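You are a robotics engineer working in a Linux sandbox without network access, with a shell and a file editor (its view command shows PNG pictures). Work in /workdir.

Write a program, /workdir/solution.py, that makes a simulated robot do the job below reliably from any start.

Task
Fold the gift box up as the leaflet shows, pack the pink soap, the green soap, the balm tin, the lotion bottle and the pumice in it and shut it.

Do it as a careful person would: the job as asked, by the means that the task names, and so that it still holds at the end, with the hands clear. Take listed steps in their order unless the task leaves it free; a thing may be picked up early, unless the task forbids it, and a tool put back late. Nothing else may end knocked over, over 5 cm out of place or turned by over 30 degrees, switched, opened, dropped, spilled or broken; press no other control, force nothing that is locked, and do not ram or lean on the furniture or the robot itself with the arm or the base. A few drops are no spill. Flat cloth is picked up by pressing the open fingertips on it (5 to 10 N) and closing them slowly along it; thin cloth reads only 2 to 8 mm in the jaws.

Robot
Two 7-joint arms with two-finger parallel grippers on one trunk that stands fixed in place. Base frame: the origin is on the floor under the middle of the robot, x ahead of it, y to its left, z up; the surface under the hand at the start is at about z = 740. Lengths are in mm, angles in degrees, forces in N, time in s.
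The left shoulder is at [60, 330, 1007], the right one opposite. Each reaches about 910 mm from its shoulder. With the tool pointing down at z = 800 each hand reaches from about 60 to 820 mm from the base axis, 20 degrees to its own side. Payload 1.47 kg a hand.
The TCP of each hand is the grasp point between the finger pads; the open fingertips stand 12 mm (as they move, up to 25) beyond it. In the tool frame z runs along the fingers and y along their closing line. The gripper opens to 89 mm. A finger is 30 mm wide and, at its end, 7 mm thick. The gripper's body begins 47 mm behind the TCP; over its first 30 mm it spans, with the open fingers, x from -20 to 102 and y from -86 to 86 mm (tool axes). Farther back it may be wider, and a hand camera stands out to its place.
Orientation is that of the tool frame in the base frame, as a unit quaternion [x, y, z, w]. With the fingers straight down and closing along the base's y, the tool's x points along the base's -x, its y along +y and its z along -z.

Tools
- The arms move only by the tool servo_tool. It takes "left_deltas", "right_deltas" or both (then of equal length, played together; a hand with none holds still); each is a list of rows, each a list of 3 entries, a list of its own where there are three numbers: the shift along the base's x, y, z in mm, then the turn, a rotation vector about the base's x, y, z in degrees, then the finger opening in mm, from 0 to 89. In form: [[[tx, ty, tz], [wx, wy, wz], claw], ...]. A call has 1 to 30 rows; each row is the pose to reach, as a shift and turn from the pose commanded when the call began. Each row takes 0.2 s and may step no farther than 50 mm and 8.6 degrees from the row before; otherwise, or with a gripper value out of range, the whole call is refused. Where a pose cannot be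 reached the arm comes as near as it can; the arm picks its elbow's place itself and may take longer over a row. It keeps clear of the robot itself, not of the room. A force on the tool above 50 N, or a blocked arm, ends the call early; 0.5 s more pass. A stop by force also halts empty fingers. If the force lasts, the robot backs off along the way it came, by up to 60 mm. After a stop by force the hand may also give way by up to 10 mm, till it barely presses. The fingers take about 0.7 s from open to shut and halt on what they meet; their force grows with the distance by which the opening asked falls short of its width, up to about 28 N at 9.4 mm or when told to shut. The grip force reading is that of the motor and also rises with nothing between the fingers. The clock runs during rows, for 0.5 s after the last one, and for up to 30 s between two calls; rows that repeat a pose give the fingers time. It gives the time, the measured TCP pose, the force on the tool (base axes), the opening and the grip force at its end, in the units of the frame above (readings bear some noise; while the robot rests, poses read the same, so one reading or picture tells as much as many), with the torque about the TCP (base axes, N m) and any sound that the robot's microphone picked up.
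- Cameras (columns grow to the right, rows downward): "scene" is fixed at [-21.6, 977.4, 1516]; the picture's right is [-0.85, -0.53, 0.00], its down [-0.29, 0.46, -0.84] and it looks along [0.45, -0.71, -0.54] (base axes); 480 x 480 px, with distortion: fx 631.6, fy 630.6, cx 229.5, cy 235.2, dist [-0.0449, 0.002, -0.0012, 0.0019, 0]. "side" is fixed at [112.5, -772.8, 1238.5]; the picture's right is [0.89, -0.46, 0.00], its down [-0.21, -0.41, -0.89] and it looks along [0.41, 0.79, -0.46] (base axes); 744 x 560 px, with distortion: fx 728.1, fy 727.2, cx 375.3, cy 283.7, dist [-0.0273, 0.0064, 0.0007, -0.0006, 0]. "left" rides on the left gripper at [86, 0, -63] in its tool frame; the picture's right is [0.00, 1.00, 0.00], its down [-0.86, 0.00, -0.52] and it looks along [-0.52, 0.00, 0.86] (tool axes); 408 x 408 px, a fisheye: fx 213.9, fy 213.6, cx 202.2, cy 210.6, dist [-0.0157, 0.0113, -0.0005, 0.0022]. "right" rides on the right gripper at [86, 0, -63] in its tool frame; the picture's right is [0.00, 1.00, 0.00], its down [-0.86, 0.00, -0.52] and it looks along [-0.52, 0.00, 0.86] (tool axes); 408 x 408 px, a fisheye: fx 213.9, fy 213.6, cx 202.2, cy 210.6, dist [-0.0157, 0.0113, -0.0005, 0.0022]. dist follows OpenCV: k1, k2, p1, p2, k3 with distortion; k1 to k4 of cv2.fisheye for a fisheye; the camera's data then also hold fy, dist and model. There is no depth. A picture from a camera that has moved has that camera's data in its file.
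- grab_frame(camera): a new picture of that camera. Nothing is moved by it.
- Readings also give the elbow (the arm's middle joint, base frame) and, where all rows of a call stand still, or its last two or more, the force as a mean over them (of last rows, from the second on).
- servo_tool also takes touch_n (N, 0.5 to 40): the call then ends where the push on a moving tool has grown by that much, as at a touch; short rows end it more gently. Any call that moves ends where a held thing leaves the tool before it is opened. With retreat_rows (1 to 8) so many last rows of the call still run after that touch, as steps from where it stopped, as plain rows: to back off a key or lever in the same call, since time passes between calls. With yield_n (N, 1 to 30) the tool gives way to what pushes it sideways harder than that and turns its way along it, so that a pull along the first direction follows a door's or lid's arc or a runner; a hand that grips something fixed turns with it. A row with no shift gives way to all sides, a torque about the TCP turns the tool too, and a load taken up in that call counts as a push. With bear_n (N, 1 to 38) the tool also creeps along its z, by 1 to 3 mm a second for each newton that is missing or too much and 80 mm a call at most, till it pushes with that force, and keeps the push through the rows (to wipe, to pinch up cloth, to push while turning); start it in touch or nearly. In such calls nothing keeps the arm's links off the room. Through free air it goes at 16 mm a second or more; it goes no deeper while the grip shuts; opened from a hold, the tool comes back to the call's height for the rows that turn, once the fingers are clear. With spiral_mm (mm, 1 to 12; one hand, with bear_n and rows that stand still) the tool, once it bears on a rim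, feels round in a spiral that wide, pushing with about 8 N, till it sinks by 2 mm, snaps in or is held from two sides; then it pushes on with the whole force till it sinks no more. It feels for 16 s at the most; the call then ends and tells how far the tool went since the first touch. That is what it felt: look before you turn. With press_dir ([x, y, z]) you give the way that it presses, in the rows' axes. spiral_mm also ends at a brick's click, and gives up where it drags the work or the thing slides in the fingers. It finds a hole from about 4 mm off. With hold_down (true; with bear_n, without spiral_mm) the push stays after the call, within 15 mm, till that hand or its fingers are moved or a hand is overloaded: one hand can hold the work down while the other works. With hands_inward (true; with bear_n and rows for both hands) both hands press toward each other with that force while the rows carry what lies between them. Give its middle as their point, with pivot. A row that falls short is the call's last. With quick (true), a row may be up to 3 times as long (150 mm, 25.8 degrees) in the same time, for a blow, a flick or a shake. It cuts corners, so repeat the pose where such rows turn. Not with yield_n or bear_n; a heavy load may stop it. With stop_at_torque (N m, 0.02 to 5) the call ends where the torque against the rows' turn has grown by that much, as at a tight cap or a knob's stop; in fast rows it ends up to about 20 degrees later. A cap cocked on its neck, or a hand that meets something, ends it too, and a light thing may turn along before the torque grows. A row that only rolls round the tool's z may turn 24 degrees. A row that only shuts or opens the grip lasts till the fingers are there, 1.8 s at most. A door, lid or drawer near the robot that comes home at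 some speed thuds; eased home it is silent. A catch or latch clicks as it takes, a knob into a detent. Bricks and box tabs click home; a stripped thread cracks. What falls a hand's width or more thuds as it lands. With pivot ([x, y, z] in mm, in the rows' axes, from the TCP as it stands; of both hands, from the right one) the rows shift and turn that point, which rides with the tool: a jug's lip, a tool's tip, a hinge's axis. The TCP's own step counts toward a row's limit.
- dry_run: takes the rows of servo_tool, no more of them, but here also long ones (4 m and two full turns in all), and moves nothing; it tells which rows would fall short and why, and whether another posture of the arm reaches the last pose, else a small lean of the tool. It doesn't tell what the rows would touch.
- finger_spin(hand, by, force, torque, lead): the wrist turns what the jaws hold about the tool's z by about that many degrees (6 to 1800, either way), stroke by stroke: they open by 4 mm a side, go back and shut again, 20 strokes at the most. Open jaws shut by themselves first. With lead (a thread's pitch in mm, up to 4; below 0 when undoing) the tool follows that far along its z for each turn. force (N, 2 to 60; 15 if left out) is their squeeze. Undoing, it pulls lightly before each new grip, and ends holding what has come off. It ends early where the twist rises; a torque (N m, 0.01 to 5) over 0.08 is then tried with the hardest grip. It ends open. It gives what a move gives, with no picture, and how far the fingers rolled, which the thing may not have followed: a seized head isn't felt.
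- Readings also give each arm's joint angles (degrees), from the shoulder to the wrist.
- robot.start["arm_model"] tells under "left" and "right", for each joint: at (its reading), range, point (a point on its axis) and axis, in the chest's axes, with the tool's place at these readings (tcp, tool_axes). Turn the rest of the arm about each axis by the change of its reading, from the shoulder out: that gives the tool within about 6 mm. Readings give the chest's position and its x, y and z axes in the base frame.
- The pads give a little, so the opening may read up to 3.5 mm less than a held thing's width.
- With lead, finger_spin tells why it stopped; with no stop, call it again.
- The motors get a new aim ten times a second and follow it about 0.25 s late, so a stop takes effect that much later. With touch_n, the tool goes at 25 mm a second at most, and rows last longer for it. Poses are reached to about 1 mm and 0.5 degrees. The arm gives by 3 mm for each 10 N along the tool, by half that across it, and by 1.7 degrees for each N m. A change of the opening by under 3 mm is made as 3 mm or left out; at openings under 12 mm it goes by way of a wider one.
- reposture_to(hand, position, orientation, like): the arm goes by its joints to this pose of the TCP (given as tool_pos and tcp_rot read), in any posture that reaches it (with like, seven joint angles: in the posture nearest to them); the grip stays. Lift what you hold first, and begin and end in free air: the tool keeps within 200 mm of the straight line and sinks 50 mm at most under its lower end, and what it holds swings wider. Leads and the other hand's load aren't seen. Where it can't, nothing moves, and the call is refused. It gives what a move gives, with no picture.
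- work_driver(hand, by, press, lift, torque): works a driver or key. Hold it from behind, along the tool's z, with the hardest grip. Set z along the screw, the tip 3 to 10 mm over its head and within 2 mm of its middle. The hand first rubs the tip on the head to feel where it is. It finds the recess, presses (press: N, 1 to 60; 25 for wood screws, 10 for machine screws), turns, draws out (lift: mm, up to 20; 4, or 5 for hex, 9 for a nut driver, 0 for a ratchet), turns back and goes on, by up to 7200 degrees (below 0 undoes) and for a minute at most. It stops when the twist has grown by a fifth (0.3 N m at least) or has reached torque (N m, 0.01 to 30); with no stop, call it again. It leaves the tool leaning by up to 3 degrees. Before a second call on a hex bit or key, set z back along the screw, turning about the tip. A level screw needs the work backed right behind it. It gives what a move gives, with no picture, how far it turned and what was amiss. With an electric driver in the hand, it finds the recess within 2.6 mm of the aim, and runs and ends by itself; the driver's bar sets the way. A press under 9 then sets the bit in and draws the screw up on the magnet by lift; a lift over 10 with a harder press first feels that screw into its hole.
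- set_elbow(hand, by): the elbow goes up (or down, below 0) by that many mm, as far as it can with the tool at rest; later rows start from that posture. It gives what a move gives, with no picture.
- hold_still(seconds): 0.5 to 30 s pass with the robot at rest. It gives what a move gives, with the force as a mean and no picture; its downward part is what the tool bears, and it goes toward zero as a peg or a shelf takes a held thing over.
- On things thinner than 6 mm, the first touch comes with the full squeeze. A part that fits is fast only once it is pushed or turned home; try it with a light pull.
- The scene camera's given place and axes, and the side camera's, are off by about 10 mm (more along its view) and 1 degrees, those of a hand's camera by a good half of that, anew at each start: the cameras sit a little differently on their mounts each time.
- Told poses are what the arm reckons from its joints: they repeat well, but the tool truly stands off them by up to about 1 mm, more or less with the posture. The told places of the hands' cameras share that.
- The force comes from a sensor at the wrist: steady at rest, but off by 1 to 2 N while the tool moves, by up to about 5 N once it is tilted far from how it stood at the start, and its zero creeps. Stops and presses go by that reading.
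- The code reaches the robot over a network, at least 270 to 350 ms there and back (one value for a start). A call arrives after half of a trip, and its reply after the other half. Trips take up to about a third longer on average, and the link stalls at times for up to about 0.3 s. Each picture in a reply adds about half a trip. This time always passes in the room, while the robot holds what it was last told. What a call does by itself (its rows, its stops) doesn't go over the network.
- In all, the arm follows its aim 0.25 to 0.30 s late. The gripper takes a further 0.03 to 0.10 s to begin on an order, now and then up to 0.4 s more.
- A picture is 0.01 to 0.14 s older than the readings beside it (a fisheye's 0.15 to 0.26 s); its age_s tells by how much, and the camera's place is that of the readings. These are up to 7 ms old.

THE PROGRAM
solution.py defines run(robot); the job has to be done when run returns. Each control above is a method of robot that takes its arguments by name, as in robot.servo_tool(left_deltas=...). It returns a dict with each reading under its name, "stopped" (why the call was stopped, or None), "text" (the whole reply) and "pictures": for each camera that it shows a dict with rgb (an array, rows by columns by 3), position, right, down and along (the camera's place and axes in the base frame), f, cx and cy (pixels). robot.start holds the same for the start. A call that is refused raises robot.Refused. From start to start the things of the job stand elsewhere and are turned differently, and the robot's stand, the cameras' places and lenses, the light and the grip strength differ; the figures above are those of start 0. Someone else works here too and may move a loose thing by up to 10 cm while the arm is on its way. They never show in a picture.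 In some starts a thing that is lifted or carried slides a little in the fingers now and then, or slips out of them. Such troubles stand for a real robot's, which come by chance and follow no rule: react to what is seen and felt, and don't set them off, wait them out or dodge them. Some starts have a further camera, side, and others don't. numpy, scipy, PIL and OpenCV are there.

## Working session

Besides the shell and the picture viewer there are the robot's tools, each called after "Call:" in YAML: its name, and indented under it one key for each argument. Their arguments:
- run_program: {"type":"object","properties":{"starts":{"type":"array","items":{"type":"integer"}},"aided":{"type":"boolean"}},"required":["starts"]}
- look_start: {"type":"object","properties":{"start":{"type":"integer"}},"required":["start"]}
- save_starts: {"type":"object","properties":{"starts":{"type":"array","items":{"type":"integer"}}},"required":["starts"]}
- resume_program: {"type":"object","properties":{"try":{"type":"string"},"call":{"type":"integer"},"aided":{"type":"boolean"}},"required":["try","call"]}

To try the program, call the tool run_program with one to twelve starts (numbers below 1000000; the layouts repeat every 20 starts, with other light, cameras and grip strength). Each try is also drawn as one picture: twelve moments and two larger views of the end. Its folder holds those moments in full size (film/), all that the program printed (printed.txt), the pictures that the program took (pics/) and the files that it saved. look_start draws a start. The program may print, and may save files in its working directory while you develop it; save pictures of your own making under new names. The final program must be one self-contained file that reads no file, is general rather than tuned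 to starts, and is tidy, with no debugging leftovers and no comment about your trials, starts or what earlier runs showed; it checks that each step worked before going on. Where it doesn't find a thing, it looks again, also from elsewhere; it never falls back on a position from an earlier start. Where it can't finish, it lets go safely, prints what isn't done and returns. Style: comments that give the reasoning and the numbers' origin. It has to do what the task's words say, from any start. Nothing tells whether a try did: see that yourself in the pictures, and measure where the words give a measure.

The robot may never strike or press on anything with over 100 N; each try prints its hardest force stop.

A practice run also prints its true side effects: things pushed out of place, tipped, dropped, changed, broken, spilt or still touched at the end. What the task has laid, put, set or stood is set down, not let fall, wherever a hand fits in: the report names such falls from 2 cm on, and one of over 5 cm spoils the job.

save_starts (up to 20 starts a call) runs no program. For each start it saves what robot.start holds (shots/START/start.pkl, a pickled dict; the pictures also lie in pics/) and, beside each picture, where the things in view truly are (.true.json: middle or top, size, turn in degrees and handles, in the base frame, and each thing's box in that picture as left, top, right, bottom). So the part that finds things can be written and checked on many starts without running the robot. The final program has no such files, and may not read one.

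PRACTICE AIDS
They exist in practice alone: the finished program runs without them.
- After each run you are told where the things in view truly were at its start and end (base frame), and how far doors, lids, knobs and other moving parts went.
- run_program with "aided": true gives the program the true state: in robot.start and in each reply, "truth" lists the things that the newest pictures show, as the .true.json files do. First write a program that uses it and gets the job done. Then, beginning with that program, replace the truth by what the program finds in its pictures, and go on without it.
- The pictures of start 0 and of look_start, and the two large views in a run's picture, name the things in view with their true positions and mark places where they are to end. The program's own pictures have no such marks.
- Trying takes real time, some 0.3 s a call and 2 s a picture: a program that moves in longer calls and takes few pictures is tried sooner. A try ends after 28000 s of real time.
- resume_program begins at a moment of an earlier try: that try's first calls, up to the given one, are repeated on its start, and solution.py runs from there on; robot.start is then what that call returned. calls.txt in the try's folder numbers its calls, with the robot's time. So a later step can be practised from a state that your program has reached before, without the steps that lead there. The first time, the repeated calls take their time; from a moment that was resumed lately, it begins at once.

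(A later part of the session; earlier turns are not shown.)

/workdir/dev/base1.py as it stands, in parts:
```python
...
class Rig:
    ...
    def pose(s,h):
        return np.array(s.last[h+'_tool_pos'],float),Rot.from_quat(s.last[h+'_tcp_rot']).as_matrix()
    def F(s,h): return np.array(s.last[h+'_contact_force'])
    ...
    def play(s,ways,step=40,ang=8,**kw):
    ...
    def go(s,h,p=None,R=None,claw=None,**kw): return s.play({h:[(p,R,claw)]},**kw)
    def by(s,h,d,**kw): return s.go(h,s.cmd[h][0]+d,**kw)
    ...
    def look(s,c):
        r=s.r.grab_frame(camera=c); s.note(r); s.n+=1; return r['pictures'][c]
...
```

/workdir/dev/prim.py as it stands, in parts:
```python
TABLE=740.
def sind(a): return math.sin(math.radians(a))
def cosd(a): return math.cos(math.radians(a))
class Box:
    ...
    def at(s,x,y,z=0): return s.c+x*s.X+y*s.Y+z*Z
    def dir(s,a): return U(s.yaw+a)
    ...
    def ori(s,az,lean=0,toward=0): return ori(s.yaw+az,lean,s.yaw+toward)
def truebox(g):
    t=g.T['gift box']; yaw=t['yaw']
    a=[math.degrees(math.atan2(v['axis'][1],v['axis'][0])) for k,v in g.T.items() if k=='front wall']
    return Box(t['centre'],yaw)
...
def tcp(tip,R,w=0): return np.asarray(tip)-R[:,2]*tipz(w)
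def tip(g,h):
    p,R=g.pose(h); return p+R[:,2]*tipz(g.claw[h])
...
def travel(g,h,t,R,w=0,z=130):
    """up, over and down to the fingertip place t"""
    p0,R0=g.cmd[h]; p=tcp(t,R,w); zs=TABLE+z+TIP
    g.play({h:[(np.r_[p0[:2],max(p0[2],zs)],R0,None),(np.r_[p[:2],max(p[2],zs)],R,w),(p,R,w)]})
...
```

```bash
cd /workdir; ls runs/012_start0 runs/012_start0/*/ | head -50; cat runs/012_start0/printed.txt | cut -c1-260 | head -40; cat runs/012_start0/calls.txt | cut -c1-160 | tail -32; cat dev/cam.py
```

```text
runs/012_start0:
calls.txt
film
film.png
pics
printed.txt
solution.py

runs/012_start0/film/:
00_34s.png
01_44s.png
02_56s.png
03_87s.png
04_101s.png
05_117s.png
06_123s.png
07_139s.png
08_150s.png
09_161s.png
10_181s.png
11_187s.png

runs/012_start0/pics/:
049_side.json
049_side.png
073_side.json
073_side.png
    touched {'right side': 77.8, 'right front ear': 70.7, 'right back ear': 70.8} [435.0, 159.0, 741.0] -58.0 0
[4] hold [ 0.8  1.8 -0.8] right t 133.0 p [444.9 147.3 769. ] err [0. 0. 0.] F [-2.0, -2.6, 27.5] w 0.0 22.2 
     {'right side': 77.8, 'right front ear': 70.7, 'right back ear': 70.8} [436.0, 160.0, 741.0] -58.0 0
[6] table r 55.1 z 0.7 Fn 0.2 left t 136.9 p [347.1 300.8 764.3] err [0. 0. 0.] F [-0.2, -0.2, -0.1] w 0.0 22.5 stopped in row 6 (left hand): the force 
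[7] edge r 47.4 z 0.8 Fn 16.5 left t 139.0 p [351.7 294.5 764.4] err [-3.1  4.5  0.7] F [-6.9, 14.8, 6.4] w 0.0 21.8 
[8] arc r -2.6 z 31.7 Fn 0.3 left t 144.6 p [379.  252.8 795.3] err [0. 0. 0.] F [-0.4, -0.3, 0.0] w 0.0 22.6 
     {'right side': 77.8, 'right front ear': 70.7, 'right back ear': 70.7} [437.0, 159.0, 741.0] -58.0 0
[9] over left t 150.5 p [387.9 235.7 792. ] err [-0.7 -0.1  0.7] F [-0.1, -0.1, -0.2] w 0.0 22.9 
     {'right side': 77.8, 'right front ear': 70.7, 'right back ear': 70.7} [437.0, 159.0, 741.0] -58.0 0
    let go {'right side': 77.8, 'right front ear': 70.7, 'right back ear': 70.7} [437.0, 159.0, 741.0] -58.0 0
[13] ear left t 171.8 p [361.6 194.6 777.8] err [0.2 0.4 0.2] F [-0.3, -0.4, -0.1] w 0.0 22.3 
     {'right side': 77.8, 'right front ear': 70.7, 'right back ear': 70.7} [437.0, 159.0, 741.0] -58.0 0
    let go {'right side': 77.8, 'right front ear': 70.7, 'right back ear': 70.7} [437.0, 159.0, 741.0] -58.0 0
[16] ear left t 181.2 p [439.8 243.8 777.9] err [-0.2  0.5  0.3] F [-0.2, -0.3, -0.2] w 0.0 23.2 
     {'right side': 77.8, 'right front ear': 70.7, 'right back ear': 70.7} [437.0, 159.0, 741.0] -58.0 0
    let go {'right side': 77.8, 'right front ear': 70.7, 'right back ear': 70.7} [437.0, 159.0, 741.0] -58.0 0
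     {'right side': 77.8, 'right front ear': 70.7, 'right back ear': 70.7} [437.0, 159.0, 741.0] -58.0 0
21 56.3 s servo_tool
22 87.1 s hold_still
23 90.4 s servo_tool
24 101.2 s hold_still
25 103.4 s servo_tool
26 107.4 s servo_tool
27 109.9 s servo_tool
28 112.7 s servo_tool
29 116.9 s servo_tool
30 119.4 s servo_tool
31 121.8 s servo_tool
32 123.4 s servo_tool
33 125.4 s servo_tool
34 125.7 s grab_frame
35 128.7 s servo_tool
36 130.5 s servo_tool
37 133.0 s servo_tool
38 135.0 s servo_tool
39 136.9 s servo_tool
40 139.0 s servo_tool
41 144.6 s servo_tool
42 150.5 s servo_tool
43 161.3 s hold_still
44 164.6 s servo_tool
45 167.7 s servo_tool
46 171.8 s servo_tool
47 174.3 s servo_tool
48 177.1 s servo_tool
49 181.2 s servo_tool
50 184.4 s servo_tool
51 186.8 s servo_tool
52 187.1 s grab_frame
import numpy as np, cv2, json, pickle
from PIL import Image
def project(c, P):
    P=np.asarray(P,float); sh=P.shape[:-1]; P=P.reshape(-1,3)-np.asarray(c['position'])
    x=P@np.asarray(c['right']); y=P@np.asarray(c['down']); z=P@np.asarray(c['along'])
    d=c.get('dist',[0]*5)
    if c.get('model')=='fisheye':
        r=np.hypot(x,y)+1e-12; t=np.arctan2(r,z); t2=t*t
        td=t*(1+t2*(d[0]+t2*(d[1]+t2*(d[2]+t2*d[3]))))
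        u=x/r*td; v=y/r*td
    else:
        a=x/z;b=y/z;r2=a*a+b*b;k=1+r2*(d[0]+r2*(d[1]+r2*d[4]))
        u=a*k+2*d[2]*a*b+d[3]*(r2+2*a*a); v=b*k+d[2]*(r2+2*b*b)+2*d[3]*a*b
    return np.stack([c['f']*u+c['cx'],c.get('fy',c['f'])*v+c['cy']],-1).reshape(sh+(2,))
def rays(c,uv):
    uv=np.asarray(uv,float).reshape(-1,2)
    u=(uv[:,0]-c['cx'])/c['f']; v=(uv[:,1]-c['cy'])/c.get('fy',c['f']); d=c['dist']
    if c['model']=='fisheye':
        td=np.hypot(u,v)+1e-12; t=td.copy()
        for _ in range(20):
            t2=t*t; t=td/(1+t2*(d[0]+t2*(d[1]+t2*(d[2]+t2*d[3]))))
        L=np.stack([u/td*np.sin(t),v/td*np.sin(t),np.cos(t)],1)
    else:
        q=cv2.undistortPoints(np.stack([u,v],1)[:,None],np.eye(3),np.array(d,float))[:,0]
        L=np.c_[q,np.ones(len(q))]; L/=np.linalg.norm(L,axis=1)[:,None]
    return L@np.array([c['right'],c['down'],c['along']])
def onplane(c,uv,z):
    r=rays(c,uv); p=np.asarray(c['position']); return p+r*((z-p[2])/r[:,2])[:,None]
def load(png):
    c=json.load(open(png[:-4]+'.json')); c['rgb']=np.array(Image.open(png).convert('RGB')); return c
def warp(c,origin,ex,ey,w,h,s):
    u,v=np.meshgrid(np.arange(w),np.arange(h))
    P=np.asarray(origin)+u[...,None]/s*np.asarray(ex)+v[...,None]/s*np.asarray(ey)
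    q=project(c,P).astype(np.float32)
    return cv2.remap(c['rgb'],q[...,0],q[...,1],cv2.INTER_CUBIC)
```

View /workdir/start0/pics/000_scene.png

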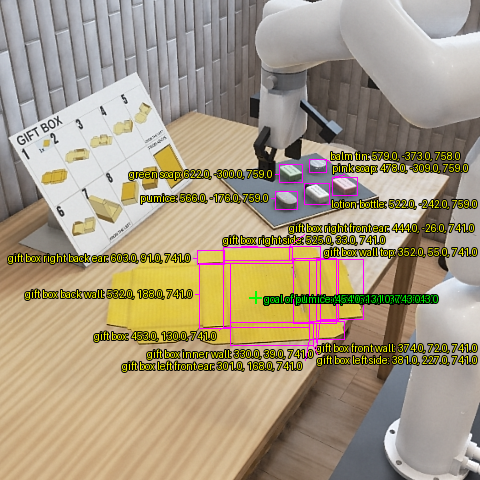

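View /workdir/start0/pics/000_side.png

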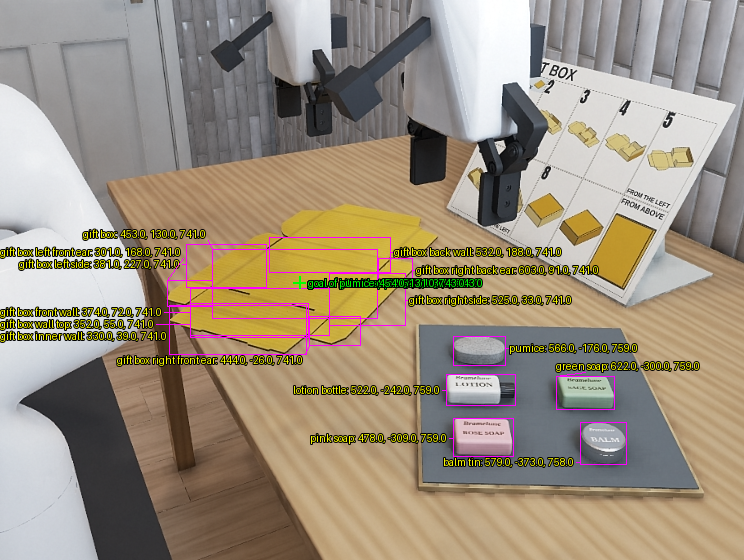

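```bash
cd /workdir/dev; cat > e4.py <<'EOF'
def mini(g,h,b,hinge,out,L,over,lean=0,az=None,half=15.,w=0,part='left side',steps=(0.7,)*7):
    n=b.dir(out); R=b.ori(out if az is None else az,lean,out); H=b.at(*hinge)
    print('--- variant',hinge,'over',over,'lean',lean,'az',az,'w',w)
    def log(tag):
        p,Rm=g.pose(h); t=tip(g,h); F=g.F(h)-F0
        print(f'  {tag:6s} r {(t-H)@n-half:5.1f} z {t[2]-TABLE:5.2f} Fn {F@n:5.1f} Fz {F[2]:5.1f} Ft {F@np.cross(Z,n):5.1f} tilt {math.degrees(math.asin(-Rm[:,2]@n)):5.2f} {math.degrees(math.asin(-Rm[:,2]@np.cross(Z,n))):5.2f} ang',g.T[part]['now'],'edge z %.2f'%(L*sind(g.T[part]['now'])),'tq',g.last[h+'_torque'])
    if tip(g,h)[2]>TABLE+40: travel(g,h,H+n*(L+half+7)+Z*9,R,w)
    else: g.go(h,tcp(H+n*(L+half+7)+Z*9,R,w),R,w)
    F0=g.F(h)
    g.by(h,-Z*13,touch_n=2.5,step=2.5); z0=tip(g,h)[2]-TABLE; log('table')
    P=lambda r,z:tcp(H+n*(r+half)+Z*z,R,w)
    g.play({h:[(P(L+6,z0-0.3),R,w),(P(L-over,z0-0.3),R,w)]},step=2.5); log('edge')
    for s in steps:
        g.by(h,Z*s); log('up')
    g.by(h,n*(over+7)); log('off')
def run(robot):
    g=Rig(robot); g.look('side'); b=truebox(g); h='left'
    mini(g,h,b,(-96.5,0),180,47.8,6)
    mini(g,h,b,(-96.5,0),180,47.8,6,lean=2)
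    mini(g,h,b,(-96.5,25),180,47.8,6,lean=-2)
    mini(g,h,b,(-96.5,0),180,47.8,6,az=90,w=45,half=-22.5,lean=2)
    g.look('left')
EOF
cat base1.py arm.py prim.py e4.py > ../solution.py
```

```text
(no output)
```

Call:
resume_program:
  try: "012_start0"
  call: 37
  aided: true

```text
start 0: the program ran to its end; ended at 190 s after 46 calls; force stops 0; side effects: gift box is still touched; picture: runs/013_start0/film.png
truly, at the start (base frame, mm): gift box middle [453.0, 130.0, 741.0], turned -54.0 degrees; pink soap middle [478.0, -309.0, 759.0], turned -30.0 degrees; gift box inside top [454.0, 131.0, 743.0], turned -54.0 degrees; green soap middle [622.0, -300.0, 759.0], turned -30.0 degrees; balm tin middle [579.0, -373.0, 758.0], turned -30.0 degrees; lotion bottle middle [522.0, -242.0, 759.0], turned -30.0 degrees; pumice middle [566.0, -176.0, 759.0], turned -30.0 degrees; gift box right side middle [525.0, 33.0, 741.0], turned to 0.0 degrees (shut 90.0, open 0.0); gift box front wall middle [374.0, 72.0, 741.0], turned to -0.0 degrees (shut 90.0, open 0.0); gift box right front ear middle [444.0, -26.0, 741.0], turned to -0.0 degrees (shut 90.0, open 0.0); gift box wall top middle [352.0, 55.0, 741.0], turned to -0.0 degrees (shut 90.0, open 0.0); gift box inner wall middle [330.0, 39.0, 741.0], turned to -0.0 degrees (shut 90.0, open 0.0); gift box back wall middle [532.0, 188.0, 741.0], turned to -0.0 degrees (shut 90.0, open 0.0); gift box right back ear middle [603.0, 91.0, 741.0], turned to 0.0 degrees (shut 90.0, open 0.0); gift box left side middle [381.0, 227.0, 741.0], turned to 0.0 degrees (shut 90.0, open 0.0); gift box left front ear middle [301.0, 168.0, 741.0], turned to -0.0 degrees (shut 90.0, open 0.0)
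truly, at the end (base frame, mm): gift box middle [438.0, 159.0, 741.0], turned -57.0 degrees; pink soap middle [478.0, -309.0, 759.0], turned -30.0 degrees; gift box inside top [439.0, 160.0, 743.0], turned -57.0 degrees; green soap middle [622.0, -300.0, 759.0], turned -30.0 degrees; balm tin middle [579.0, -373.0, 758.0], turned -30.0 degrees; lotion bottle middle [522.0, -242.0, 759.0], turned -30.0 degrees; pumice middle [566.0, -176.0, 759.0], turned -30.0 degrees; gift box left side middle [373.0, 260.0, 741.0], turned to 0.0 degrees (shut 90.0, open 0.0); gift box right side middle [493.0, 73.0, 765.0], turned to 77.8 degrees (shut 90.0, open 0.0); gift box right back ear middle [546.0, 137.0, 770.0], turned to 70.7 degrees (shut 90.0, open 0.0); gift box right front ear middle [410.0, 53.0, 771.0], turned to 70.7 degrees (shut 90.0, open 0.0); gift box left back ear middle [455.0, 313.0, 742.0], turned to 0.1 degrees (shut 90.0, open 0.0); gift box back wall middle [521.0, 212.0, 741.0], turned to 0.1 degrees (shut 90.0, open 0.0); gift box front wall middle [355.0, 106.0, 742.0], turned to 0.0 degrees (shut 90.0, open 0.0); gift box left front ear middle [289.0, 206.0, 742.0], turned to 0.0 degrees (shut 90.0, open 0.0); gift box wall top middle [332.0, 91.0, 742.0], turned to -0.0 degrees (shut 90.0, open 0.0)
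truly, parts that move: gift box right side turns from 90 (shut) to 0 (open) degrees: 0 at the start, 0 to 77.8 on the way, 77.8 at the end; gift box front wall turns from 90 (shut) to 0 (open) degrees: -0 at the start, -0 to -0 on the way, 0 at the end; gift box right front ear turns from 90 (shut) to 0 (open) degrees: -0 at the start, -0 to 70.7 on the way, 70.7 at the end; gift box wall top turns from 90 (shut) to 0 (open) degrees: -0 at the start, -0 to -0 on the way, -0 at the end; gift box inner wall turns from 90 (shut) to 0 (open) degrees: -0 at the start, -0 to -0 on the way, -0 at the end; gift box back wall turns from 90 (shut) to 0 (open) degrees: -0 at the start, -0 to 0.1 on the way, 0.1 at the end; gift box right back ear turns from 90 (shut) to 0 (open) degrees: 0 at the start, 0 to 70.8 on the way, 70.7 at the end; gift box left side turns from 90 (shut) to 0 (open) degrees: 0 at the start, 0 to 4.6 on the way, 0 at the end
14 ang 4.6 edge z 3.83 tq [0.24, -0.01, 0.04]
  off    r  54.2 z  5.31 Fn   0.2 Fz  -0.1 Ft  -0.0 tilt  2.00 -0.07 ang 0.8 edge z 0.67 tq [0.02, -0.07, -0.01]
--- variant (-96.5, 25) over 6 lean -2 az None w 0
  table  r  54.3 z  1.11 Fn   0.0 Fz   0.0 Ft  -0.1 tilt -1.84 -0.23 ang 0.8 edge z 0.67 tq [0.02, -0.04, -0.01]
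  edge   r  46.6 z  1.22 Fn   9.6 Fz   6.0 Ft   0.4 tilt -2.45 -0.31 ang 0.8 edge z 0.67 tq [0.17, 0.02, -0.01]
  up     r  46.5 z  1.22 Fn   8.9 Fz   2.9 Ft  -0.6 tilt -2.45 -0.31 ang 0.8 edge z 0.67 tq [0.21, 0.02, 0.0]
  up     r  46.5 z  1.22 Fn   9.0 Fz   2.9 Ft  -0.8 tilt -2.45 -0.31 ang 0.8 edge z 0.67 tq [0.2, 0.02, 0.01]
  up     r  46.5 z  1.32 Fn   8.0 Fz   0.0 Ft  -1.7 tilt -2.45 -0.31 ang 0.9 edge z 0.75 tq [0.25, 0.02, 0.02]
  up     r  46.5 z  2.42 Fn   8.0 Fz  -0.4 Ft  -1.8 tilt -2.45 -0.31 ang 2.1 edge z 1.75 tq [0.23, 0.03, 0.01]
  up     r  46.5 z  2.42 Fn   8.0 Fz  -0.5 Ft  -1.9 tilt -2.45 -0.31 ang 2.1 edge z 1.75 tq [0.22, 0.03, 0.01]
  up     r  46.3 z  3.42 Fn   8.0 Fz  -0.7 Ft  -1.7 tilt -2.45 -0.31 ang 3.2 edge z 2.67 tq [0.23, 0.03, 0.01]
  up     r  46.3 z  4.22 Fn   7.8 Fz  -1.1 Ft  -1.9 tilt -2.45 -0.31 ang 4.3 edge z 3.58 tq [0.22, 0.06, 0.01]
  off    r  54.4 z  6.22 Fn  -0.3 Fz   0.0 Ft   0.1 tilt -2.05 -0.08 ang 0.9 edge z 0.75 tq [0.1, -0.04, -0.02]
--- variant (-96.5, 0) over 6 lean 2 az 90 w 45
  table  r  54.8 z  1.71 Fn  -0.1 Fz   0.4 Ft  -0.1 tilt  1.89 -0.06 ang 0.0 edge z 0.00 tq [0.06, -0.05, 0.0]
  edge   r  43.1 z  3.01 Fn   3.5 Fz   4.6 Ft  -0.6 tilt  1.56  0.03 ang -0.0 edge z -0.00 tq [0.2, 0.04, -0.03]
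  up     r  42.7 z  3.01 Fn   2.6 Fz   3.0 Ft  -0.4 tilt  1.56  0.03 ang -0.0 edge z -0.00 tq [0.13, -0.01, -0.02]
  up     r  42.6 z  3.01 Fn   2.5 Fz   3.0 Ft  -0.5 tilt  1.67 -0.00 ang -0.0 edge z -0.00 tq [0.12, -0.01, -0.03]
  up     r  41.6 z  3.51 Fn   0.3 Fz   0.8 Ft   0.3 tilt  1.78 -0.03 ang 0.0 edge z 0.00 tq [0.04, -0.07, -0.01]
  up     r  41.8 z  3.91 Fn   0.1 Fz  -0.1 Ft   0.0 tilt  1.92  0.05 ang 0.0 edge z 0.00 tq [0.03, -0.06, -0.01]
  up     r  41.7 z  5.01 Fn  -0.1 Fz   0.0 Ft   0.1 tilt  1.92  0.05 ang 0.0 edge z 0.00 tq [0.05, -0.05, -0.01]
  up     r  41.9 z  5.11 Fn  -0.0 Fz  -0.1 Ft   0.1 tilt  1.92  0.05 ang 0.0 edge z 0.00 tq [0.05, -0.07, -0.01]
  up     r  42.0 z  5.31 Fn  -0.1 Fz  -0.2 Ft   0.2 tilt  1.92  0.05 ang 0.0 edge z 0.00 tq [0.06, -0.06, 0.0]
  off    r  54.7 z  6.41 Fn   0.1 Fz   0.0 Ft   0.2 tilt  2.03  0.01 ang 0.0 edge z 0.00 tq [0.04, -0.08, -0.02]
```

```bash
cd /workdir; head -24 runs/013_start0/printed.txt; ls runs/013_start0/pics
```

```text
--- variant (-96.5, 0) over 6 lean 0 az None w 0
  table  r  54.9 z  0.80 Fn  -0.2 Fz   0.1 Ft   0.1 tilt -0.01  0.26 ang 0.2 edge z 0.17 tq [0.04, -0.04, -0.01]
  edge   r  47.5 z  0.80 Fn  16.4 Fz   6.7 Ft  -2.4 tilt -0.61 -0.08 ang 0.1 edge z 0.08 tq [0.26, 0.01, 0.03]
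  up     r  47.3 z  0.90 Fn  14.3 Fz   3.9 Ft  -1.7 tilt -0.66 -0.24 ang 0.1 edge z 0.08 tq [0.26, 0.03, 0.02]
  up     r  47.0 z  0.90 Fn  13.3 Fz   1.0 Ft  -2.4 tilt -0.66 -0.24 ang 0.1 edge z 0.08 tq [0.26, 0.02, 0.03]
  up     r  46.8 z  0.80 Fn  12.7 Fz   1.0 Ft  -2.2 tilt -0.66 -0.24 ang 0.1 edge z 0.08 tq [0.25, 0.03, 0.03]
  up     r  46.6 z  1.90 Fn  11.1 Fz  -0.1 Ft  -2.3 tilt -0.56 -0.18 ang 1.3 edge z 1.08 tq [0.27, 0.01, 0.03]
  up     r  46.5 z  2.60 Fn  10.9 Fz  -0.4 Ft  -2.6 tilt -0.56 -0.18 ang 2.3 edge z 1.92 tq [0.27, 0.02, 0.04]
  up     r  46.2 z  3.30 Fn  10.8 Fz   0.2 Ft  -2.6 tilt -0.56 -0.18 ang 3.2 edge z 2.67 tq [0.28, 0.03, 0.03]
  up     r  46.3 z  4.20 Fn  11.1 Fz   0.0 Ft  -2.8 tilt -0.56 -0.18 ang 4.1 edge z 3.42 tq [0.3, 0.0, 0.03]
  off    r  54.2 z  5.70 Fn  -0.1 Fz   0.0 Ft   0.2 tilt  0.00  0.00 ang 0.9 edge z 0.75 tq [0.04, -0.05, -0.01]
--- variant (-96.5, 0) over 6 lean 2 az None w 0
  table  r  54.6 z  1.21 Fn  -0.1 Fz   0.1 Ft  -0.1 tilt  1.95  0.03 ang 0.9 edge z 0.75 tq [0.04, -0.04, -0.01]
  edge   r  46.2 z  1.11 Fn  12.0 Fz   5.7 Ft  -1.2 tilt  1.34 -0.04 ang 0.4 edge z 0.33 tq [0.34, 0.07, -0.03]
  up     r  46.2 z  1.11 Fn  11.6 Fz   3.1 Ft  -2.3 tilt  1.34 -0.04 ang 0.5 edge z 0.42 tq [0.31, 0.08, -0.01]
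  up     r  46.1 z  1.21 Fn  11.1 Fz   0.3 Ft  -3.0 tilt  1.39 -0.14 ang 0.6 edge z 0.50 tq [0.27, 0.03, 0.03]
  up     r  46.1 z  1.21 Fn  11.1 Fz   0.4 Ft  -2.8 tilt  1.39 -0.14 ang 0.6 edge z 0.50 tq [0.28, 0.02, 0.03]
  up     r  46.2 z  1.81 Fn  10.8 Fz  -0.2 Ft  -3.3 tilt  1.39 -0.14 ang 1.6 edge z 1.33 tq [0.3, 0.01, 0.04]
  up     r  46.1 z  2.81 Fn   8.9 Fz  -0.1 Ft  -3.0 tilt  1.49 -0.09 ang 2.7 edge z 2.25 tq [0.26, 0.0, 0.04]
  up     r  46.1 z  3.51 Fn   8.5 Fz  -0.7 Ft  -3.2 tilt  1.49 -0.09 ang 3.7 edge z 3.08 tq [0.25, 0.0, 0.04]
  up     r  45.8 z  4.41 Fn   8.7 Fz  -0.9 Ft  -3.1 tilt  1.39 -0.14 ang 4.6 edge z 3.83 tq [0.24, -0.01, 0.04]
  off    r  54.2 z  5.31 Fn   0.2 Fz  -0.1 Ft  -0.0 tilt  2.00 -0.07 ang 0.8 edge z 0.67 tq [0.02, -0.07, -0.01]
--- variant (-96.5, 25) over 6 lean -2 az None w 0
  table  r  54.3 z  1.11 Fn   0.0 Fz   0.0 Ft  -0.1 tilt -1.84 -0.23 ang 0.8 edge z 0.67 tq [0.02, -0.04, -0.01]
055_side.json
055_side.png
106_left.json
106_left.png
```

```bash
cd /workdir/dev; cat > e4.py <<'EOF'
def mini(g,h,b,hinge,out,L,over,step,dz=-0.3,lean=0,az=None,half=15.,w=0,part='left side',rise=7):
    n=b.dir(out); R=b.ori(out if az is None else az,lean,out); H=b.at(*hinge)
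    print('--- variant',hinge,'over',over,'step',step,'dz',dz,'lean',lean)
    def log(tag):
        p,Rm=g.pose(h); t=tip(g,h); F=g.F(h)-F0
        print(f'  {tag:6s} r {(t-H)@n-half:5.1f} z {t[2]-TABLE:5.2f} Fn {F@n:5.1f} Fz {F[2]:5.1f} Ft {F@np.cross(Z,n):5.1f} tilt {math.degrees(math.asin(-Rm[:,2]@n)):5.2f} {math.degrees(math.asin(-Rm[:,2]@np.cross(Z,n))):5.2f} ang',g.T[part]['now'],'edge z %.2f'%(L*sind(g.T[part]['now'])),g.T['gift box']['centre'])
    P=lambda r,z:tcp(H+n*(r+half)+Z*z,R,w)
    if tip(g,h)[2]>TABLE+40: travel(g,h,H+n*(L+half+7)+Z*9,R,w); z0=0.8
    else: g.play({h:[(P(L+6,9),R,0),(P(L-8,9),R,0),(P(L-8,1.5),R,0),(P(L-8,9),R,0),(P(L+6,9),R,0)]},step=10)
    F0=g.F(h); z0=0.8
    g.play({h:[(P(L+6,z0+dz),R,w),(P(L-over,z0+dz),R,w)]},step=2.5); log('edge')
    g.by(h,Z*rise,step=step); log('up')
    g.by(h,n*(over+7))
def run(robot):
    g=Rig(robot); g.look('side'); b=truebox(g); h='left'
    for over,step,dz in [(6,1.7,-.6),(6,.5,-.6),(6,3.5,-.6),(4,1.7,-.6),(4,1.7,.5),(6,1.7,.5),(9,1.7,-.6),(9,.5,-.6)]:
        mini(g,h,truebox(g),(-96.5,0),180,47.8,over,step,dz)
EOF
cat base1.py arm.py prim.py e4.py > ../solution.py
```

```text
(no output)
```

Call:
resume_program:
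  try: "012_start0"
  call: 37
  aided: true

```text
start 0: the program ran to its end; ended at 199 s after 33 calls; force stops 0; side effects: gift box is still touched; picture: runs/014_start0/film.png
truly, at the start (base frame, mm): gift box middle [453.0, 130.0, 741.0], turned -54.0 degrees; pink soap middle [478.0, -309.0, 759.0], turned -30.0 degrees; gift box inside top [454.0, 131.0, 743.0], turned -54.0 degrees; green soap middle [622.0, -300.0, 759.0], turned -30.0 degrees; balm tin middle [579.0, -373.0, 758.0], turned -30.0 degrees; lotion bottle middle [522.0, -242.0, 759.0], turned -30.0 degrees; pumice middle [566.0, -176.0, 759.0], turned -30.0 degrees; gift box right side middle [525.0, 33.0, 741.0], turned to 0.0 degrees (shut 90.0, open 0.0); gift box front wall middle [374.0, 72.0, 741.0], turned to -0.0 degrees (shut 90.0, open 0.0); gift box right front ear middle [444.0, -26.0, 741.0], turned to -0.0 degrees (shut 90.0, open 0.0); gift box wall top middle [352.0, 55.0, 741.0], turned to -0.0 degrees (shut 90.0, open 0.0); gift box inner wall middle [330.0, 39.0, 741.0], turned to -0.0 degrees (shut 90.0, open 0.0); gift box back wall middle [532.0, 188.0, 741.0], turned to -0.0 degrees (shut 90.0, open 0.0); gift box right back ear middle [603.0, 91.0, 741.0], turned to 0.0 degrees (shut 90.0, open 0.0); gift box left side middle [381.0, 227.0, 741.0], turned to 0.0 degrees (shut 90.0, open 0.0); gift box left front ear middle [301.0, 168.0, 741.0], turned to -0.0 degrees (shut 90.0, open 0.0)
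truly, at the end (base frame, mm): gift box middle [441.0, 154.0, 741.0], turned -56.0 degrees; pink soap middle [478.0, -309.0, 759.0], turned -30.0 degrees; gift box inside top [442.0, 155.0, 743.0], turned -56.0 degrees; green soap middle [622.0, -300.0, 759.0], turned -30.0 degrees; balm tin middle [579.0, -373.0, 758.0], turned -30.0 degrees; lotion bottle middle [522.0, -242.0, 759.0], turned -30.0 degrees; pumice middle [566.0, -176.0, 759.0], turned -30.0 degrees; gift box left side middle [373.0, 254.0, 742.0], turned to 0.6 degrees (shut 90.0, open 0.0); gift box right side middle [497.0, 70.0, 765.0], turned to 77.8 degrees (shut 90.0, open 0.0); gift box right back ear middle [549.0, 135.0, 770.0], turned to 70.7 degrees (shut 90.0, open 0.0); gift box right front ear middle [416.0, 47.0, 771.0], turned to 70.6 degrees (shut 90.0, open 0.0); gift box back wall middle [522.0, 209.0, 741.0], turned to 0.1 degrees (shut 90.0, open 0.0); gift box front wall middle [359.0, 99.0, 742.0], turned to 0.0 degrees (shut 90.0, open 0.0); gift box left back ear middle [454.0, 308.0, 742.0], turned to 0.3 degrees (shut 90.0, open 0.0); gift box left front ear middle [290.0, 198.0, 742.0], turned to 0.1 degrees (shut 90.0, open 0.0); gift box wall top middle [336.0, 84.0, 742.0], turned to -0.0 degrees (shut 90.0, open 0.0)
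truly, parts that move: gift box right side turns from 90 (shut) to 0 (open) degrees: 0 at the start, 0 to 77.8 on the way, 77.8 at the end; gift box front wall turns from 90 (shut) to 0 (open) degrees: -0 at the start, -0 to -0 on the way, 0 at the end; gift box right front ear turns from 90 (shut) to 0 (open) degrees: -0 at the start, -0 to 70.7 on the way, 70.6 at the end; gift box wall top turns from 90 (shut) to 0 (open) degrees: -0 at the start, -0 to -0 on the way, -0 at the end; gift box inner wall turns from 90 (shut) to 0 (open) degrees: -0 at the start, -0 to -0 on the way, -0 at the end; gift box back wall turns from 90 (shut) to 0 (open) degrees: -0 at the start, -0 to 0.1 on the way, 0.1 at the end; gift box right back ear turns from 90 (shut) to 0 (open) degrees: 0 at the start, 0 to 70.8 on the way, 70.7 at the end; gift box left side turns from 90 (shut) to 0 (open) degrees: 0 at the start, 0 to 6.3 on the way, 0.6 at the end
--- variant (-96.5, 0) over 6 step 1.7 dz -0.6 lean 0
  edge   r  48.0 z  0.90 Fn  16.7 Fz   7.4 Ft  -0.6 tilt -0.67  0.02 ang 0.1 edge z 0.08 [437.0, 160.0, 741.0]
  up     r  46.5 z  5.80 Fn  10.9 Fz  -1.2 Ft  -3.1 tilt -0.61 -0.08 ang 6.0 edge z 5.00 [437.0, 159.0, 741.0]
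--- variant (-96.5, 0) over 6 step 0.5 dz -0.6 lean 0
  edge   r  48.0 z  0.90 Fn  14.9 Fz   6.3 Ft  -3.0 tilt -0.57  0.08 ang -0.0 edge z -0.00 [437.0, 159.0, 741.0]
  up     r  46.9 z  5.50 Fn  10.4 Fz  -1.1 Ft  -3.6 tilt -0.71 -0.13 ang 5.5 edge z 4.58 [438.0, 158.0, 741.0]
--- variant (-96.5, 0) over 6 step 3.5 dz -0.6 lean 0
  edge   r  48.6 z  0.90 Fn  17.5 Fz   8.2 Ft  -1.0 tilt -0.77 -0.03 ang -0.0 edge z -0.00 [438.0, 158.0, 741.0]
  up     r  47.5 z  5.10 Fn  12.8 Fz  -0.8 Ft  -3.8 tilt -0.71 -0.13 ang 5.0 edge z 4.17 [438.0, 158.0, 741.0]
--- variant (-96.5, 0) over 4 step 1.7 dz -0.6 lean 0
  edge   r  48.4 z  0.70 Fn  13.0 Fz   6.9 Ft  -0.2 tilt -0.51 -0.02 ang -0.0 edge z -0.00 [438.0, 157.0, 741.0]
  up     r  48.1 z  5.80 Fn  10.2 Fz  -1.0 Ft  -2.8 tilt -0.61 -0.07 ang 6.0 edge z 5.00 [438.0, 157.0, 741.0]
--- variant (-96.5, 0) over 4 step 1.7 dz 0.5 lean 0
  edge   r  48.2 z  1.50 Fn  12.1 Fz   1.9 Ft  -3.3 tilt -0.47  0.14 ang 0.0 edge z 0.00 [438.0, 157.0, 741.0]
  up     r  47.9 z  6.70 Fn   8.2 Fz  -1.4 Ft  -2.0 tilt -0.51 -0.02 ang 6.3 edge z 5.25 [438.0, 157.0, 741.0]
--- variant (-96.5, 0) over 6 step 1.7 dz 0.5 lean 0
  edge   r  48.2 z  1.70 Fn  13.9 Fz   2.4 Ft  -3.5 tilt -0.57  0.08 ang 0.0 edge z 0.00 [438.0, 157.0, 741.0]
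  up     r  47.5 z  6.60 Fn  12.2 Fz  -0.7 Ft  -2.8 tilt -0.71 -0.13 ang 6.0 edge z 5.00 [439.0, 157.0, 741.0]
--- variant (-96.5, 0) over 9 step 1.7 dz -0.6 lean 0
  edge   r  47.6 z  0.80 Fn  21.3 Fz   9.0 Ft  -2.0 tilt -0.92  0.02 ang 0.0 edge z 0.00 [439.0, 156.0, 741.0]
  up     r  46.0 z  4.70 Fn  14.3 Fz  -0.7 Ft  -2.5 tilt -0.91 -0.24 ang 4.8 edge z 4.00 [440.0, 155.0, 741.0]
--- variant (-96.5, 0) over 9 step 0.5 dz -0.6 lean 0
  edge   r  48.0 z  0.80 Fn  22.9 Fz   9.4 Ft  -2.9 tilt -1.02 -0.03 ang -0.0 edge z -0.00 [440.0, 155.0, 741.0]
  up     r  46.6 z  4.80 Fn  16.1 Fz  -0.5 Ft  -3.4 tilt -1.07 -0.18 ang 4.7 edge z 3.92 [441.0, 154.0, 741.0]
```

```bash
cd /workdir; cat runs/014_start0/printed.txt; cat runs/011_start0/printed.txt | cut -c1-200 | tail -22; grep -n "def raise_edge" -A16 runs/011_start0/solution.py
```

```text
--- variant (-96.5, 0) over 6 step 1.7 dz -0.6 lean 0
  edge   r  48.0 z  0.90 Fn  16.7 Fz   7.4 Ft  -0.6 tilt -0.67  0.02 ang 0.1 edge z 0.08 [437.0, 160.0, 741.0]
  up     r  46.5 z  5.80 Fn  10.9 Fz  -1.2 Ft  -3.1 tilt -0.61 -0.08 ang 6.0 edge z 5.00 [437.0, 159.0, 741.0]
--- variant (-96.5, 0) over 6 step 0.5 dz -0.6 lean 0
  edge   r  48.0 z  0.90 Fn  14.9 Fz   6.3 Ft  -3.0 tilt -0.57  0.08 ang -0.0 edge z -0.00 [437.0, 159.0, 741.0]
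  up     r  46.9 z  5.50 Fn  10.4 Fz  -1.1 Ft  -3.6 tilt -0.71 -0.13 ang 5.5 edge z 4.58 [438.0, 158.0, 741.0]
--- variant (-96.5, 0) over 6 step 3.5 dz -0.6 lean 0
  edge   r  48.6 z  0.90 Fn  17.5 Fz   8.2 Ft  -1.0 tilt -0.77 -0.03 ang -0.0 edge z -0.00 [438.0, 158.0, 741.0]
  up     r  47.5 z  5.10 Fn  12.8 Fz  -0.8 Ft  -3.8 tilt -0.71 -0.13 ang 5.0 edge z 4.17 [438.0, 158.0, 741.0]
--- variant (-96.5, 0) over 4 step 1.7 dz -0.6 lean 0
  edge   r  48.4 z  0.70 Fn  13.0 Fz   6.9 Ft  -0.2 tilt -0.51 -0.02 ang -0.0 edge z -0.00 [438.0, 157.0, 741.0]
  up     r  48.1 z  5.80 Fn  10.2 Fz  -1.0 Ft  -2.8 tilt -0.61 -0.07 ang 6.0 edge z 5.00 [438.0, 157.0, 741.0]
--- variant (-96.5, 0) over 4 step 1.7 dz 0.5 lean 0
  edge   r  48.2 z  1.50 Fn  12.1 Fz   1.9 Ft  -3.3 tilt -0.47  0.14 ang 0.0 edge z 0.00 [438.0, 157.0, 741.0]
  up     r  47.9 z  6.70 Fn   8.2 Fz  -1.4 Ft  -2.0 tilt -0.51 -0.02 ang 6.3 edge z 5.25 [438.0, 157.0, 741.0]
--- variant (-96.5, 0) over 6 step 1.7 dz 0.5 lean 0
  edge   r  48.2 z  1.70 Fn  13.9 Fz   2.4 Ft  -3.5 tilt -0.57  0.08 ang 0.0 edge z 0.00 [438.0, 157.0, 741.0]
  up     r  47.5 z  6.60 Fn  12.2 Fz  -0.7 Ft  -2.8 tilt -0.71 -0.13 ang 6.0 edge z 5.00 [439.0, 157.0, 741.0]
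--- variant (-96.5, 0) over 9 step 1.7 dz -0.6 lean 0
  edge   r  47.6 z  0.80 Fn  21.3 Fz   9.0 Ft  -2.0 tilt -0.92  0.02 ang 0.0 edge z 0.00 [439.0, 156.0, 741.0]
  up     r  46.0 z  4.70 Fn  14.3 Fz  -0.7 Ft  -2.5 tilt -0.91 -0.24 ang 4.8 edge z 4.00 [440.0, 155.0, 741.0]
--- variant (-96.5, 0) over 9 step 0.5 dz -0.6 lean 0
  edge   r  48.0 z  0.80 Fn  22.9 Fz   9.4 Ft  -2.9 tilt -1.02 -0.03 ang -0.0 edge z -0.00 [440.0, 155.0, 741.0]
  up     r  46.6 z  4.80 Fn  16.1 Fz  -0.5 Ft  -3.4 tilt -1.07 -0.18 ang 4.7 edge z 3.92 [441.0, 154.0, 741.0]
    later {'right side': 80.3, 'right back ear': -1.4, 'right front ear': -1.3} [435.0, 159.0, 741.0] -58.0 0
[11] ear right t 107.4 p [422.2  81.9 776.9] err [-3.4  5.5 -0.7] F [-0.1, -0.5, 0.4] w 0.0 23.1 
     {'right side': 81.6, 'right back ear': -1.4, 'right front ear': 137.9} [435.0, 159.0, 741.0] -58.0 0
    let go {'right side': 78.3, 'right back ear': -1.4, 'right front ear': 70.8} [435.0, 159.0, 741.0] -58.0 0
[14] ear right t 116.9 p [509.2 136.6 776.9] err [-3.8  5.5 -0.7] F [0.8, -0.2, -0.2] w 0.0 23.1 
     {'right side': 81.4, 'right back ear': 137.9, 'right front ear': 70.8} [435.0, 159.0, 741.0] -58.0 0
    let go {'right side': 77.8, 'right back ear': 70.8, 'right front ear': 70.8} [436.0, 159.0, 741.0] -58.0 0
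[21] hold right t 131.6 p [440.6 151.6 769. ] err [0. 0. 0.] F [-5.0, -6.2, 20.0] w 0.0 21.8 
[24] table 0.8 left t 135.5 p [345.3 300.5 764.4] err [0. 0. 0.] F [-0.3, -0.2, -0.1] w 0.0 23.0 stopped in row 3 (left hand): the force 
[25] edge 44.1 left t 138.0 p [354.3 292.2 764.5] err [-2.6  5.6  0.9] F [-7.6, 13.6, 7.5] w 0.0 21.8 
[26] arc left t 142.4 p [366.2 273.6 803.1] err [0.7 0.8 0.3] F [-0.1, -0.3, -0.1] w 0.0 22.7 
     {'right side': 77.8, 'right back ear': 70.7, 'right front ear': 70.6} [441.0, 157.0, 741.0] -57.0 0
[27] over left t 147.8 p [389.8 236.1 791.6] err [1.2 0.3 0.3] F [-0.1, -0.2, -0.1] w 0.0 22.3 
     {'right side': 77.8, 'right back ear': 70.7, 'right front ear': 70.6} [441.0, 157.0, 741.0] -57.0 0
    let go {'right side': 77.8, 'right back ear': 70.7, 'right front ear': 70.6} [441.0, 158.0, 741.0] -57.0 0
[31] ear left t 164.1 p [363.2 195.3 777.7] err [1.8 1.1 0.1] F [-0.3, -0.5, -0.1] w 0.0 22.9 
     {'right side': 77.8, 'right back ear': 70.7, 'right front ear': 70.6} [441.0, 158.0, 741.0] -57.0 0
    let go {'right side': 77.8, 'right back ear': 70.7, 'right front ear': 70.6} [441.0, 158.0, 741.0] -57.0 0
[34] ear left t 173.5 p [441.6 244.2 777.4] err [ 1.6  0.9 -0.2] F [-0.2, -0.4, -0.1] w 0.0 21.9 
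     {'right side': 77.8, 'right back ear': 70.7, 'right front ear': 70.6} [441.0, 158.0, 741.0] -57.0 0
    let go {'right side': 77.8, 'right back ear': 70.7, 'right front ear': 70.6} [441.0, 158.0, 741.0] -57.0 0
     {'right side': 77.8, 'right back ear': 70.7, 'right front ear': 70.6} [441.0, 158.0, 741.0] -57.0 0
160:def raise_edge(g,h,b,hinge,out,L,push,to=55,az=None,half=15.):
161-    n=b.dir(out); R=b.ori(out if az is None else az); H=b.at(*hinge)
162-    P=lambda r,z:tcp(H+n*(r+half)+Z*z,R)
163-    travel(g,h,H+n*(L+half+7)+Z*9,R)
164-    r=g.by(h,-Z*13,touch_n=2.5,step=2.5); z0=tip(g,h)[2]-TABLE
165-    g.say(f'table {z0:.1f}',h)
166-    g.play({h:[(P(L+5,z0-0.8),R,0),(P(L-push,z0-0.8),R,0)]},step=2.5); g.say(f'edge {(tip(g,h)-H)@n-half:.1f}',h)
167-    way=[]
168-    for t in np.arange(3,to+1,3):
169-        k=push*(1-0.35*t/55)
170-        way.append((P(L*cosd(t)-k,L*sind(t)+min(t/15,1)*0.5),R,0))
171-    g.play({h:way}); g.say('arc',h); g.angles()
172-    return P
173-def wait(g,s):
174-    g.last=g.r.hold_still(seconds=s); g.note(g.last); g.n+=1
175-def arc(P,r,a,b,w=0):
176-    return [(P(r*cosd(t)+1.3*sind(t),1.3+r*sind(t)-1.3*cosd(t)),None,w) for t in np.linspace(a,b,int(abs(b-a)/9)+2)]
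```

```bash
cd /workdir/dev; cat > e4.py <<'EOF'
def mini(g,h,b,hinge,out,L,over,mode,dz=-0.6,lean=0,az=None,half=15.,w=0,part='left side',rise=7):
    n=b.dir(out); R=b.ori(out if az is None else az,lean,out); H=b.at(*hinge)
    print('--- variant',hinge,'over',over,mode)
    def log(tag):
        p,Rm=g.pose(h); t=tip(g,h); F=g.F(h)-F0
        print(f'  {tag:6s} r {(t-H)@n-half:5.1f} z {t[2]-TABLE:5.2f} Fn {F@n:5.1f} Fz {F[2]:5.1f} Ft {F@np.cross(Z,n):5.1f} tilt {math.degrees(math.asin(-Rm[:,2]@n)):5.2f} {math.degrees(math.asin(-Rm[:,2]@np.cross(Z,n))):5.2f} ang',g.T[part]['now'],'edge z %.2f'%(L*sind(g.T[part]['now'])),g.T['gift box']['centre'])
    P=lambda r,z:tcp(H+n*(r+half)+Z*z,R,w)
    if tip(g,h)[2]>TABLE+40: travel(g,h,H+n*(L+half+7)+Z*9,R,w); z0=0.8
    else: g.play({h:[(P(L+6,9),R,0),(P(L-8,9),R,0),(P(L-8,1.5),R,0),(P(L-8,9),R,0),(P(L+6,9),R,0)]},step=10)
    F0=g.F(h); z0=0.8
    g.play({h:[(P(L+6,z0+dz),R,w),(P(L-over,z0+dz),R,w)]},step=2.5); log('edge')
    p=g.cmd[h][0]
    if mode=='bear':
        g.play({h:[(p,R,0)]*3},bear_n=11,press_dir=(-n).tolist()); log('still')
        p=g.cmd[h][0]
        g.play({h:[(p+n*L*(cosd(t)-1)+Z*L*sind(t),R,0) for t in (2,4,6)]},bear_n=11,press_dir=(-n).tolist()); log('arc')
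        g.by(h,n*(over+7))
    if mode=='bear2':
        g.play({h:[(p,R,0)]*3+[(p+n*L*(cosd(t)-1)+Z*L*sind(t),R,0) for t in (2,4,6)]},bear_n=11,press_dir=(-n).tolist()); log('arc')
        g.by(h,n*(over+7))
    if mode=='pos':
        for t0 in range(0,54,6):
            g.play({h:[(p+n*L*(cosd(t)-1)+Z*L*sind(t),R,0) for t in (t0+2,t0+4,t0+6)]}); log('arc')
def run(robot):
    g=Rig(robot); g.look('side'); b=truebox(g); h='left'
    for mode in ['bear2','bear','pos']:
        mini(g,h,truebox(g),(-96.5,0),180,47.8,6,mode)
EOF
cat base1.py arm.py prim.py e4.py > ../solution.py
```

```text
(no output)
```

Call:
resume_program:
  try: "012_start0"
  call: 37
  aided: true

```text
start 0: the program ran to its end; ended at 168 s after 21 calls; force stops 1, the hardest at 50 N; side effects: gift box is still touched; picture: runs/015_start0/film.png
truly, at the start (base frame, mm): gift box middle [453.0, 130.0, 741.0], turned -54.0 degrees; pink soap middle [478.0, -309.0, 759.0], turned -30.0 degrees; gift box inside top [454.0, 131.0, 743.0], turned -54.0 degrees; green soap middle [622.0, -300.0, 759.0], turned -30.0 degrees; balm tin middle [579.0, -373.0, 758.0], turned -30.0 degrees; lotion bottle middle [522.0, -242.0, 759.0], turned -30.0 degrees; pumice middle [566.0, -176.0, 759.0], turned -30.0 degrees; gift box right side middle [525.0, 33.0, 741.0], turned to 0.0 degrees (shut 90.0, open 0.0); gift box front wall middle [374.0, 72.0, 741.0], turned to -0.0 degrees (shut 90.0, open 0.0); gift box right front ear middle [444.0, -26.0, 741.0], turned to -0.0 degrees (shut 90.0, open 0.0); gift box wall top middle [352.0, 55.0, 741.0], turned to -0.0 degrees (shut 90.0, open 0.0); gift box inner wall middle [330.0, 39.0, 741.0], turned to -0.0 degrees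 (shut 90.0, open 0.0); gift box back wall middle [532.0, 188.0, 741.0], turned to -0.0 degrees (shut 90.0, open 0.0); gift box right back ear middle [603.0, 91.0, 741.0], turned to 0.0 degrees (shut 90.0, open 0.0); gift box left side middle [381.0, 227.0, 741.0], turned to 0.0 degrees (shut 90.0, open 0.0); gift box left front ear middle [301.0, 168.0, 741.0], turned to -0.0 degrees (shut 90.0, open 0.0)
truly, at the end (base frame, mm): gift box middle [442.0, 154.0, 741.0], turned -57.0 degrees; pink soap middle [478.0, -309.0, 759.0], turned -30.0 degrees; gift box inside top [443.0, 155.0, 743.0], turned -57.0 degrees; green soap middle [622.0, -300.0, 759.0], turned -30.0 degrees; balm tin middle [579.0, -373.0, 758.0], turned -30.0 degrees; lotion bottle middle [522.0, -242.0, 759.0], turned -30.0 degrees; pumice middle [566.0, -176.0, 759.0], turned -30.0 degrees; gift box left side middle [376.0, 255.0, 742.0], turned to 0.0 degrees (shut 90.0, open 0.0); gift box right side middle [497.0, 69.0, 765.0], turned to 77.8 degrees (shut 90.0, open 0.0); gift box right back ear middle [550.0, 133.0, 770.0], turned to 70.7 degrees (shut 90.0, open 0.0); gift box right front ear middle [415.0, 47.0, 771.0], turned to 70.5 degrees (shut 90.0, open 0.0); gift box back wall middle [524.0, 207.0, 741.0], turned to 0.0 degrees (shut 90.0, open 0.0); gift box front wall middle [359.0, 100.0, 742.0], turned to 0.0 degrees (shut 90.0, open 0.0); gift box left back ear middle [458.0, 308.0, 742.0], turned to 0.3 degrees (shut 90.0, open 0.0); gift box left front ear middle [292.0, 200.0, 742.0], turned to 0.1 degrees (shut 90.0, open 0.0); gift box wall top middle [336.0, 85.0, 742.0], turned to -0.0 degrees (shut 90.0, open 0.0)
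truly, parts that move: gift box right side turns from 90 (shut) to 0 (open) degrees: 0 at the start, 0 to 77.8 on the way, 77.8 at the end; gift box front wall turns from 90 (shut) to 0 (open) degrees: -0 at the start, -0 to -0 on the way, 0 at the end; gift box right front ear turns from 90 (shut) to 0 (open) degrees: -0 at the start, -0 to 70.7 on the way, 70.5 at the end; gift box wall top turns from 90 (shut) to 0 (open) degrees: -0 at the start, -0 to -0 on the way, -0 at the end; gift box inner wall turns from 90 (shut) to 0 (open) degrees: -0 at the start, -0 to -0 on the way, -0 at the end; gift box back wall turns from 90 (shut) to 0 (open) degrees: -0 at the start, -0 to 0.1 on the way, 0 at the end; gift box right back ear turns from 90 (shut) to 0 (open) degrees: 0 at the start, 0 to 70.8 on the way, 70.7 at the end; gift box left side turns from 90 (shut) to 0 (open) degrees: 0 at the start, 0 to 4.6 on the way, 0 at the end
--- variant (-96.5, 0) over 6 bear2
  edge   r  47.5 z  0.90 Fn  16.4 Fz   6.2 Ft  -2.3 tilt -0.57  0.08 ang 0.1 edge z 0.08 [437.0, 160.0, 741.0]
  arc    r  47.0 z  3.60 Fn  11.2 Fz  -0.4 Ft  -2.6 tilt -0.67  0.02 ang 3.4 edge z 2.83 [437.0, 159.0, 741.0]
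--- variant (-96.5, 0) over 6 bear
  edge   r  44.8 z  1.00 Fn  16.7 Fz   2.1 Ft  -2.4 tilt -0.20 -0.11 ang 0.0 edge z 0.00 [439.0, 157.0, 741.0]
  still  r  44.7 z  0.90 Fn  11.1 Fz   1.0 Ft  -0.2 tilt  0.01 -0.26 ang 0.0 edge z 0.00 [439.0, 156.0, 741.0]
  arc    r  44.4 z  4.60 Fn  10.0 Fz  -0.7 Ft  -0.7 tilt  0.01 -0.26 ang 4.6 edge z 3.83 [439.0, 156.0, 741.0]
--- variant (-96.5, 0) over 6 pos
   ~ 12 ['stops so far: 1, the hardest at 50 N']
!! stopped in row 9 (right hand): the force on the tool passed its limit at 50 N (the readings are from after the stop); the commanded pose is now the measured one ['stops so far: 1, the hardest at 50 N']
  edge   r  46.7 z  2.10 Fn  -0.4 Fz  -0.3 Ft  -0.1 tilt -0.37  0.45 ang 0.0 edge z 0.00 [441.0, 153.0, 741.0]
   ~ 13 ['stops so far: 1, the hardest at 50 N']
  arc    r  46.1 z  6.80 Fn  -0.2 Fz   0.0 Ft  -0.1 tilt  0.21 -0.15 ang 0.0 edge z 0.00 [441.0, 154.0, 741.0]
   ~ 14 ['stops so far: 1, the hardest at 50 N']
  arc    r  45.1 z 11.50 Fn  -0.2 Fz  -0.1 Ft   0.0 tilt  0.05 -0.10 ang 0.0 edge z 0.00 [442.0, 154.0, 741.0]
   ~ 15 ['stops so far: 1, the hardest at 50 N']
  arc    r  43.8 z 16.60 Fn  -0.1 Fz  -0.1 Ft  -0.2 tilt  0.21 -0.15 ang 0.0 edge z 0.00 [442.0, 154.0, 741.0]
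   ~ 16 ['stops so far: 1, the hardest at 50 N']
  arc    r  42.2 z 21.10 Fn  -0.0 Fz  -0.2 Ft   0.1 tilt  0.21 -0.15 ang 0.0 edge z 0.00 [442.0, 154.0, 741.0]
   ~ 17 ['stops so far: 1, the hardest at 50 N']
  arc    r  40.3 z 26.00 Fn   0.0 Fz  -0.3 Ft   0.0 tilt  0.21 -0.15 ang 0.0 edge z 0.00 [442.0, 154.0, 741.0]
   ~ 18 ['stops so far: 1, the hardest at 50 N']
  arc    r  37.3 z 29.70 Fn   0.0 Fz  -0.3 Ft   0.0 tilt  0.21 -0.15 ang 0.0 edge z 0.00 [442.0, 154.0, 741.0]
   ~ 19 ['stops so far: 1, the hardest at 50 N']
  arc    r  34.2 z 33.50 Fn  -0.0 Fz  -0.3 Ft   0.1 tilt  0.05 -0.10 ang 0.0 edge z 0.00 [442.0, 154.0, 741.0]
   ~ 20 ['stops so far: 1, the hardest at 50 N']
  arc    r  30.9 z 37.30 Fn  -0.2 Fz  -0.2 Ft  -0.1 tilt  0.21 -0.15 ang 0.0 edge z 0.00 [442.0, 154.0, 741.0]
   ~ 21 ['stops so far: 1, the hardest at 50 N']
  arc    r  26.7 z 40.10 Fn  -0.5 Fz  -0.4 Ft   0.2 tilt  0.05 -0.10 ang 0.0 edge z 0.00 [442.0, 154.0, 741.0]
```

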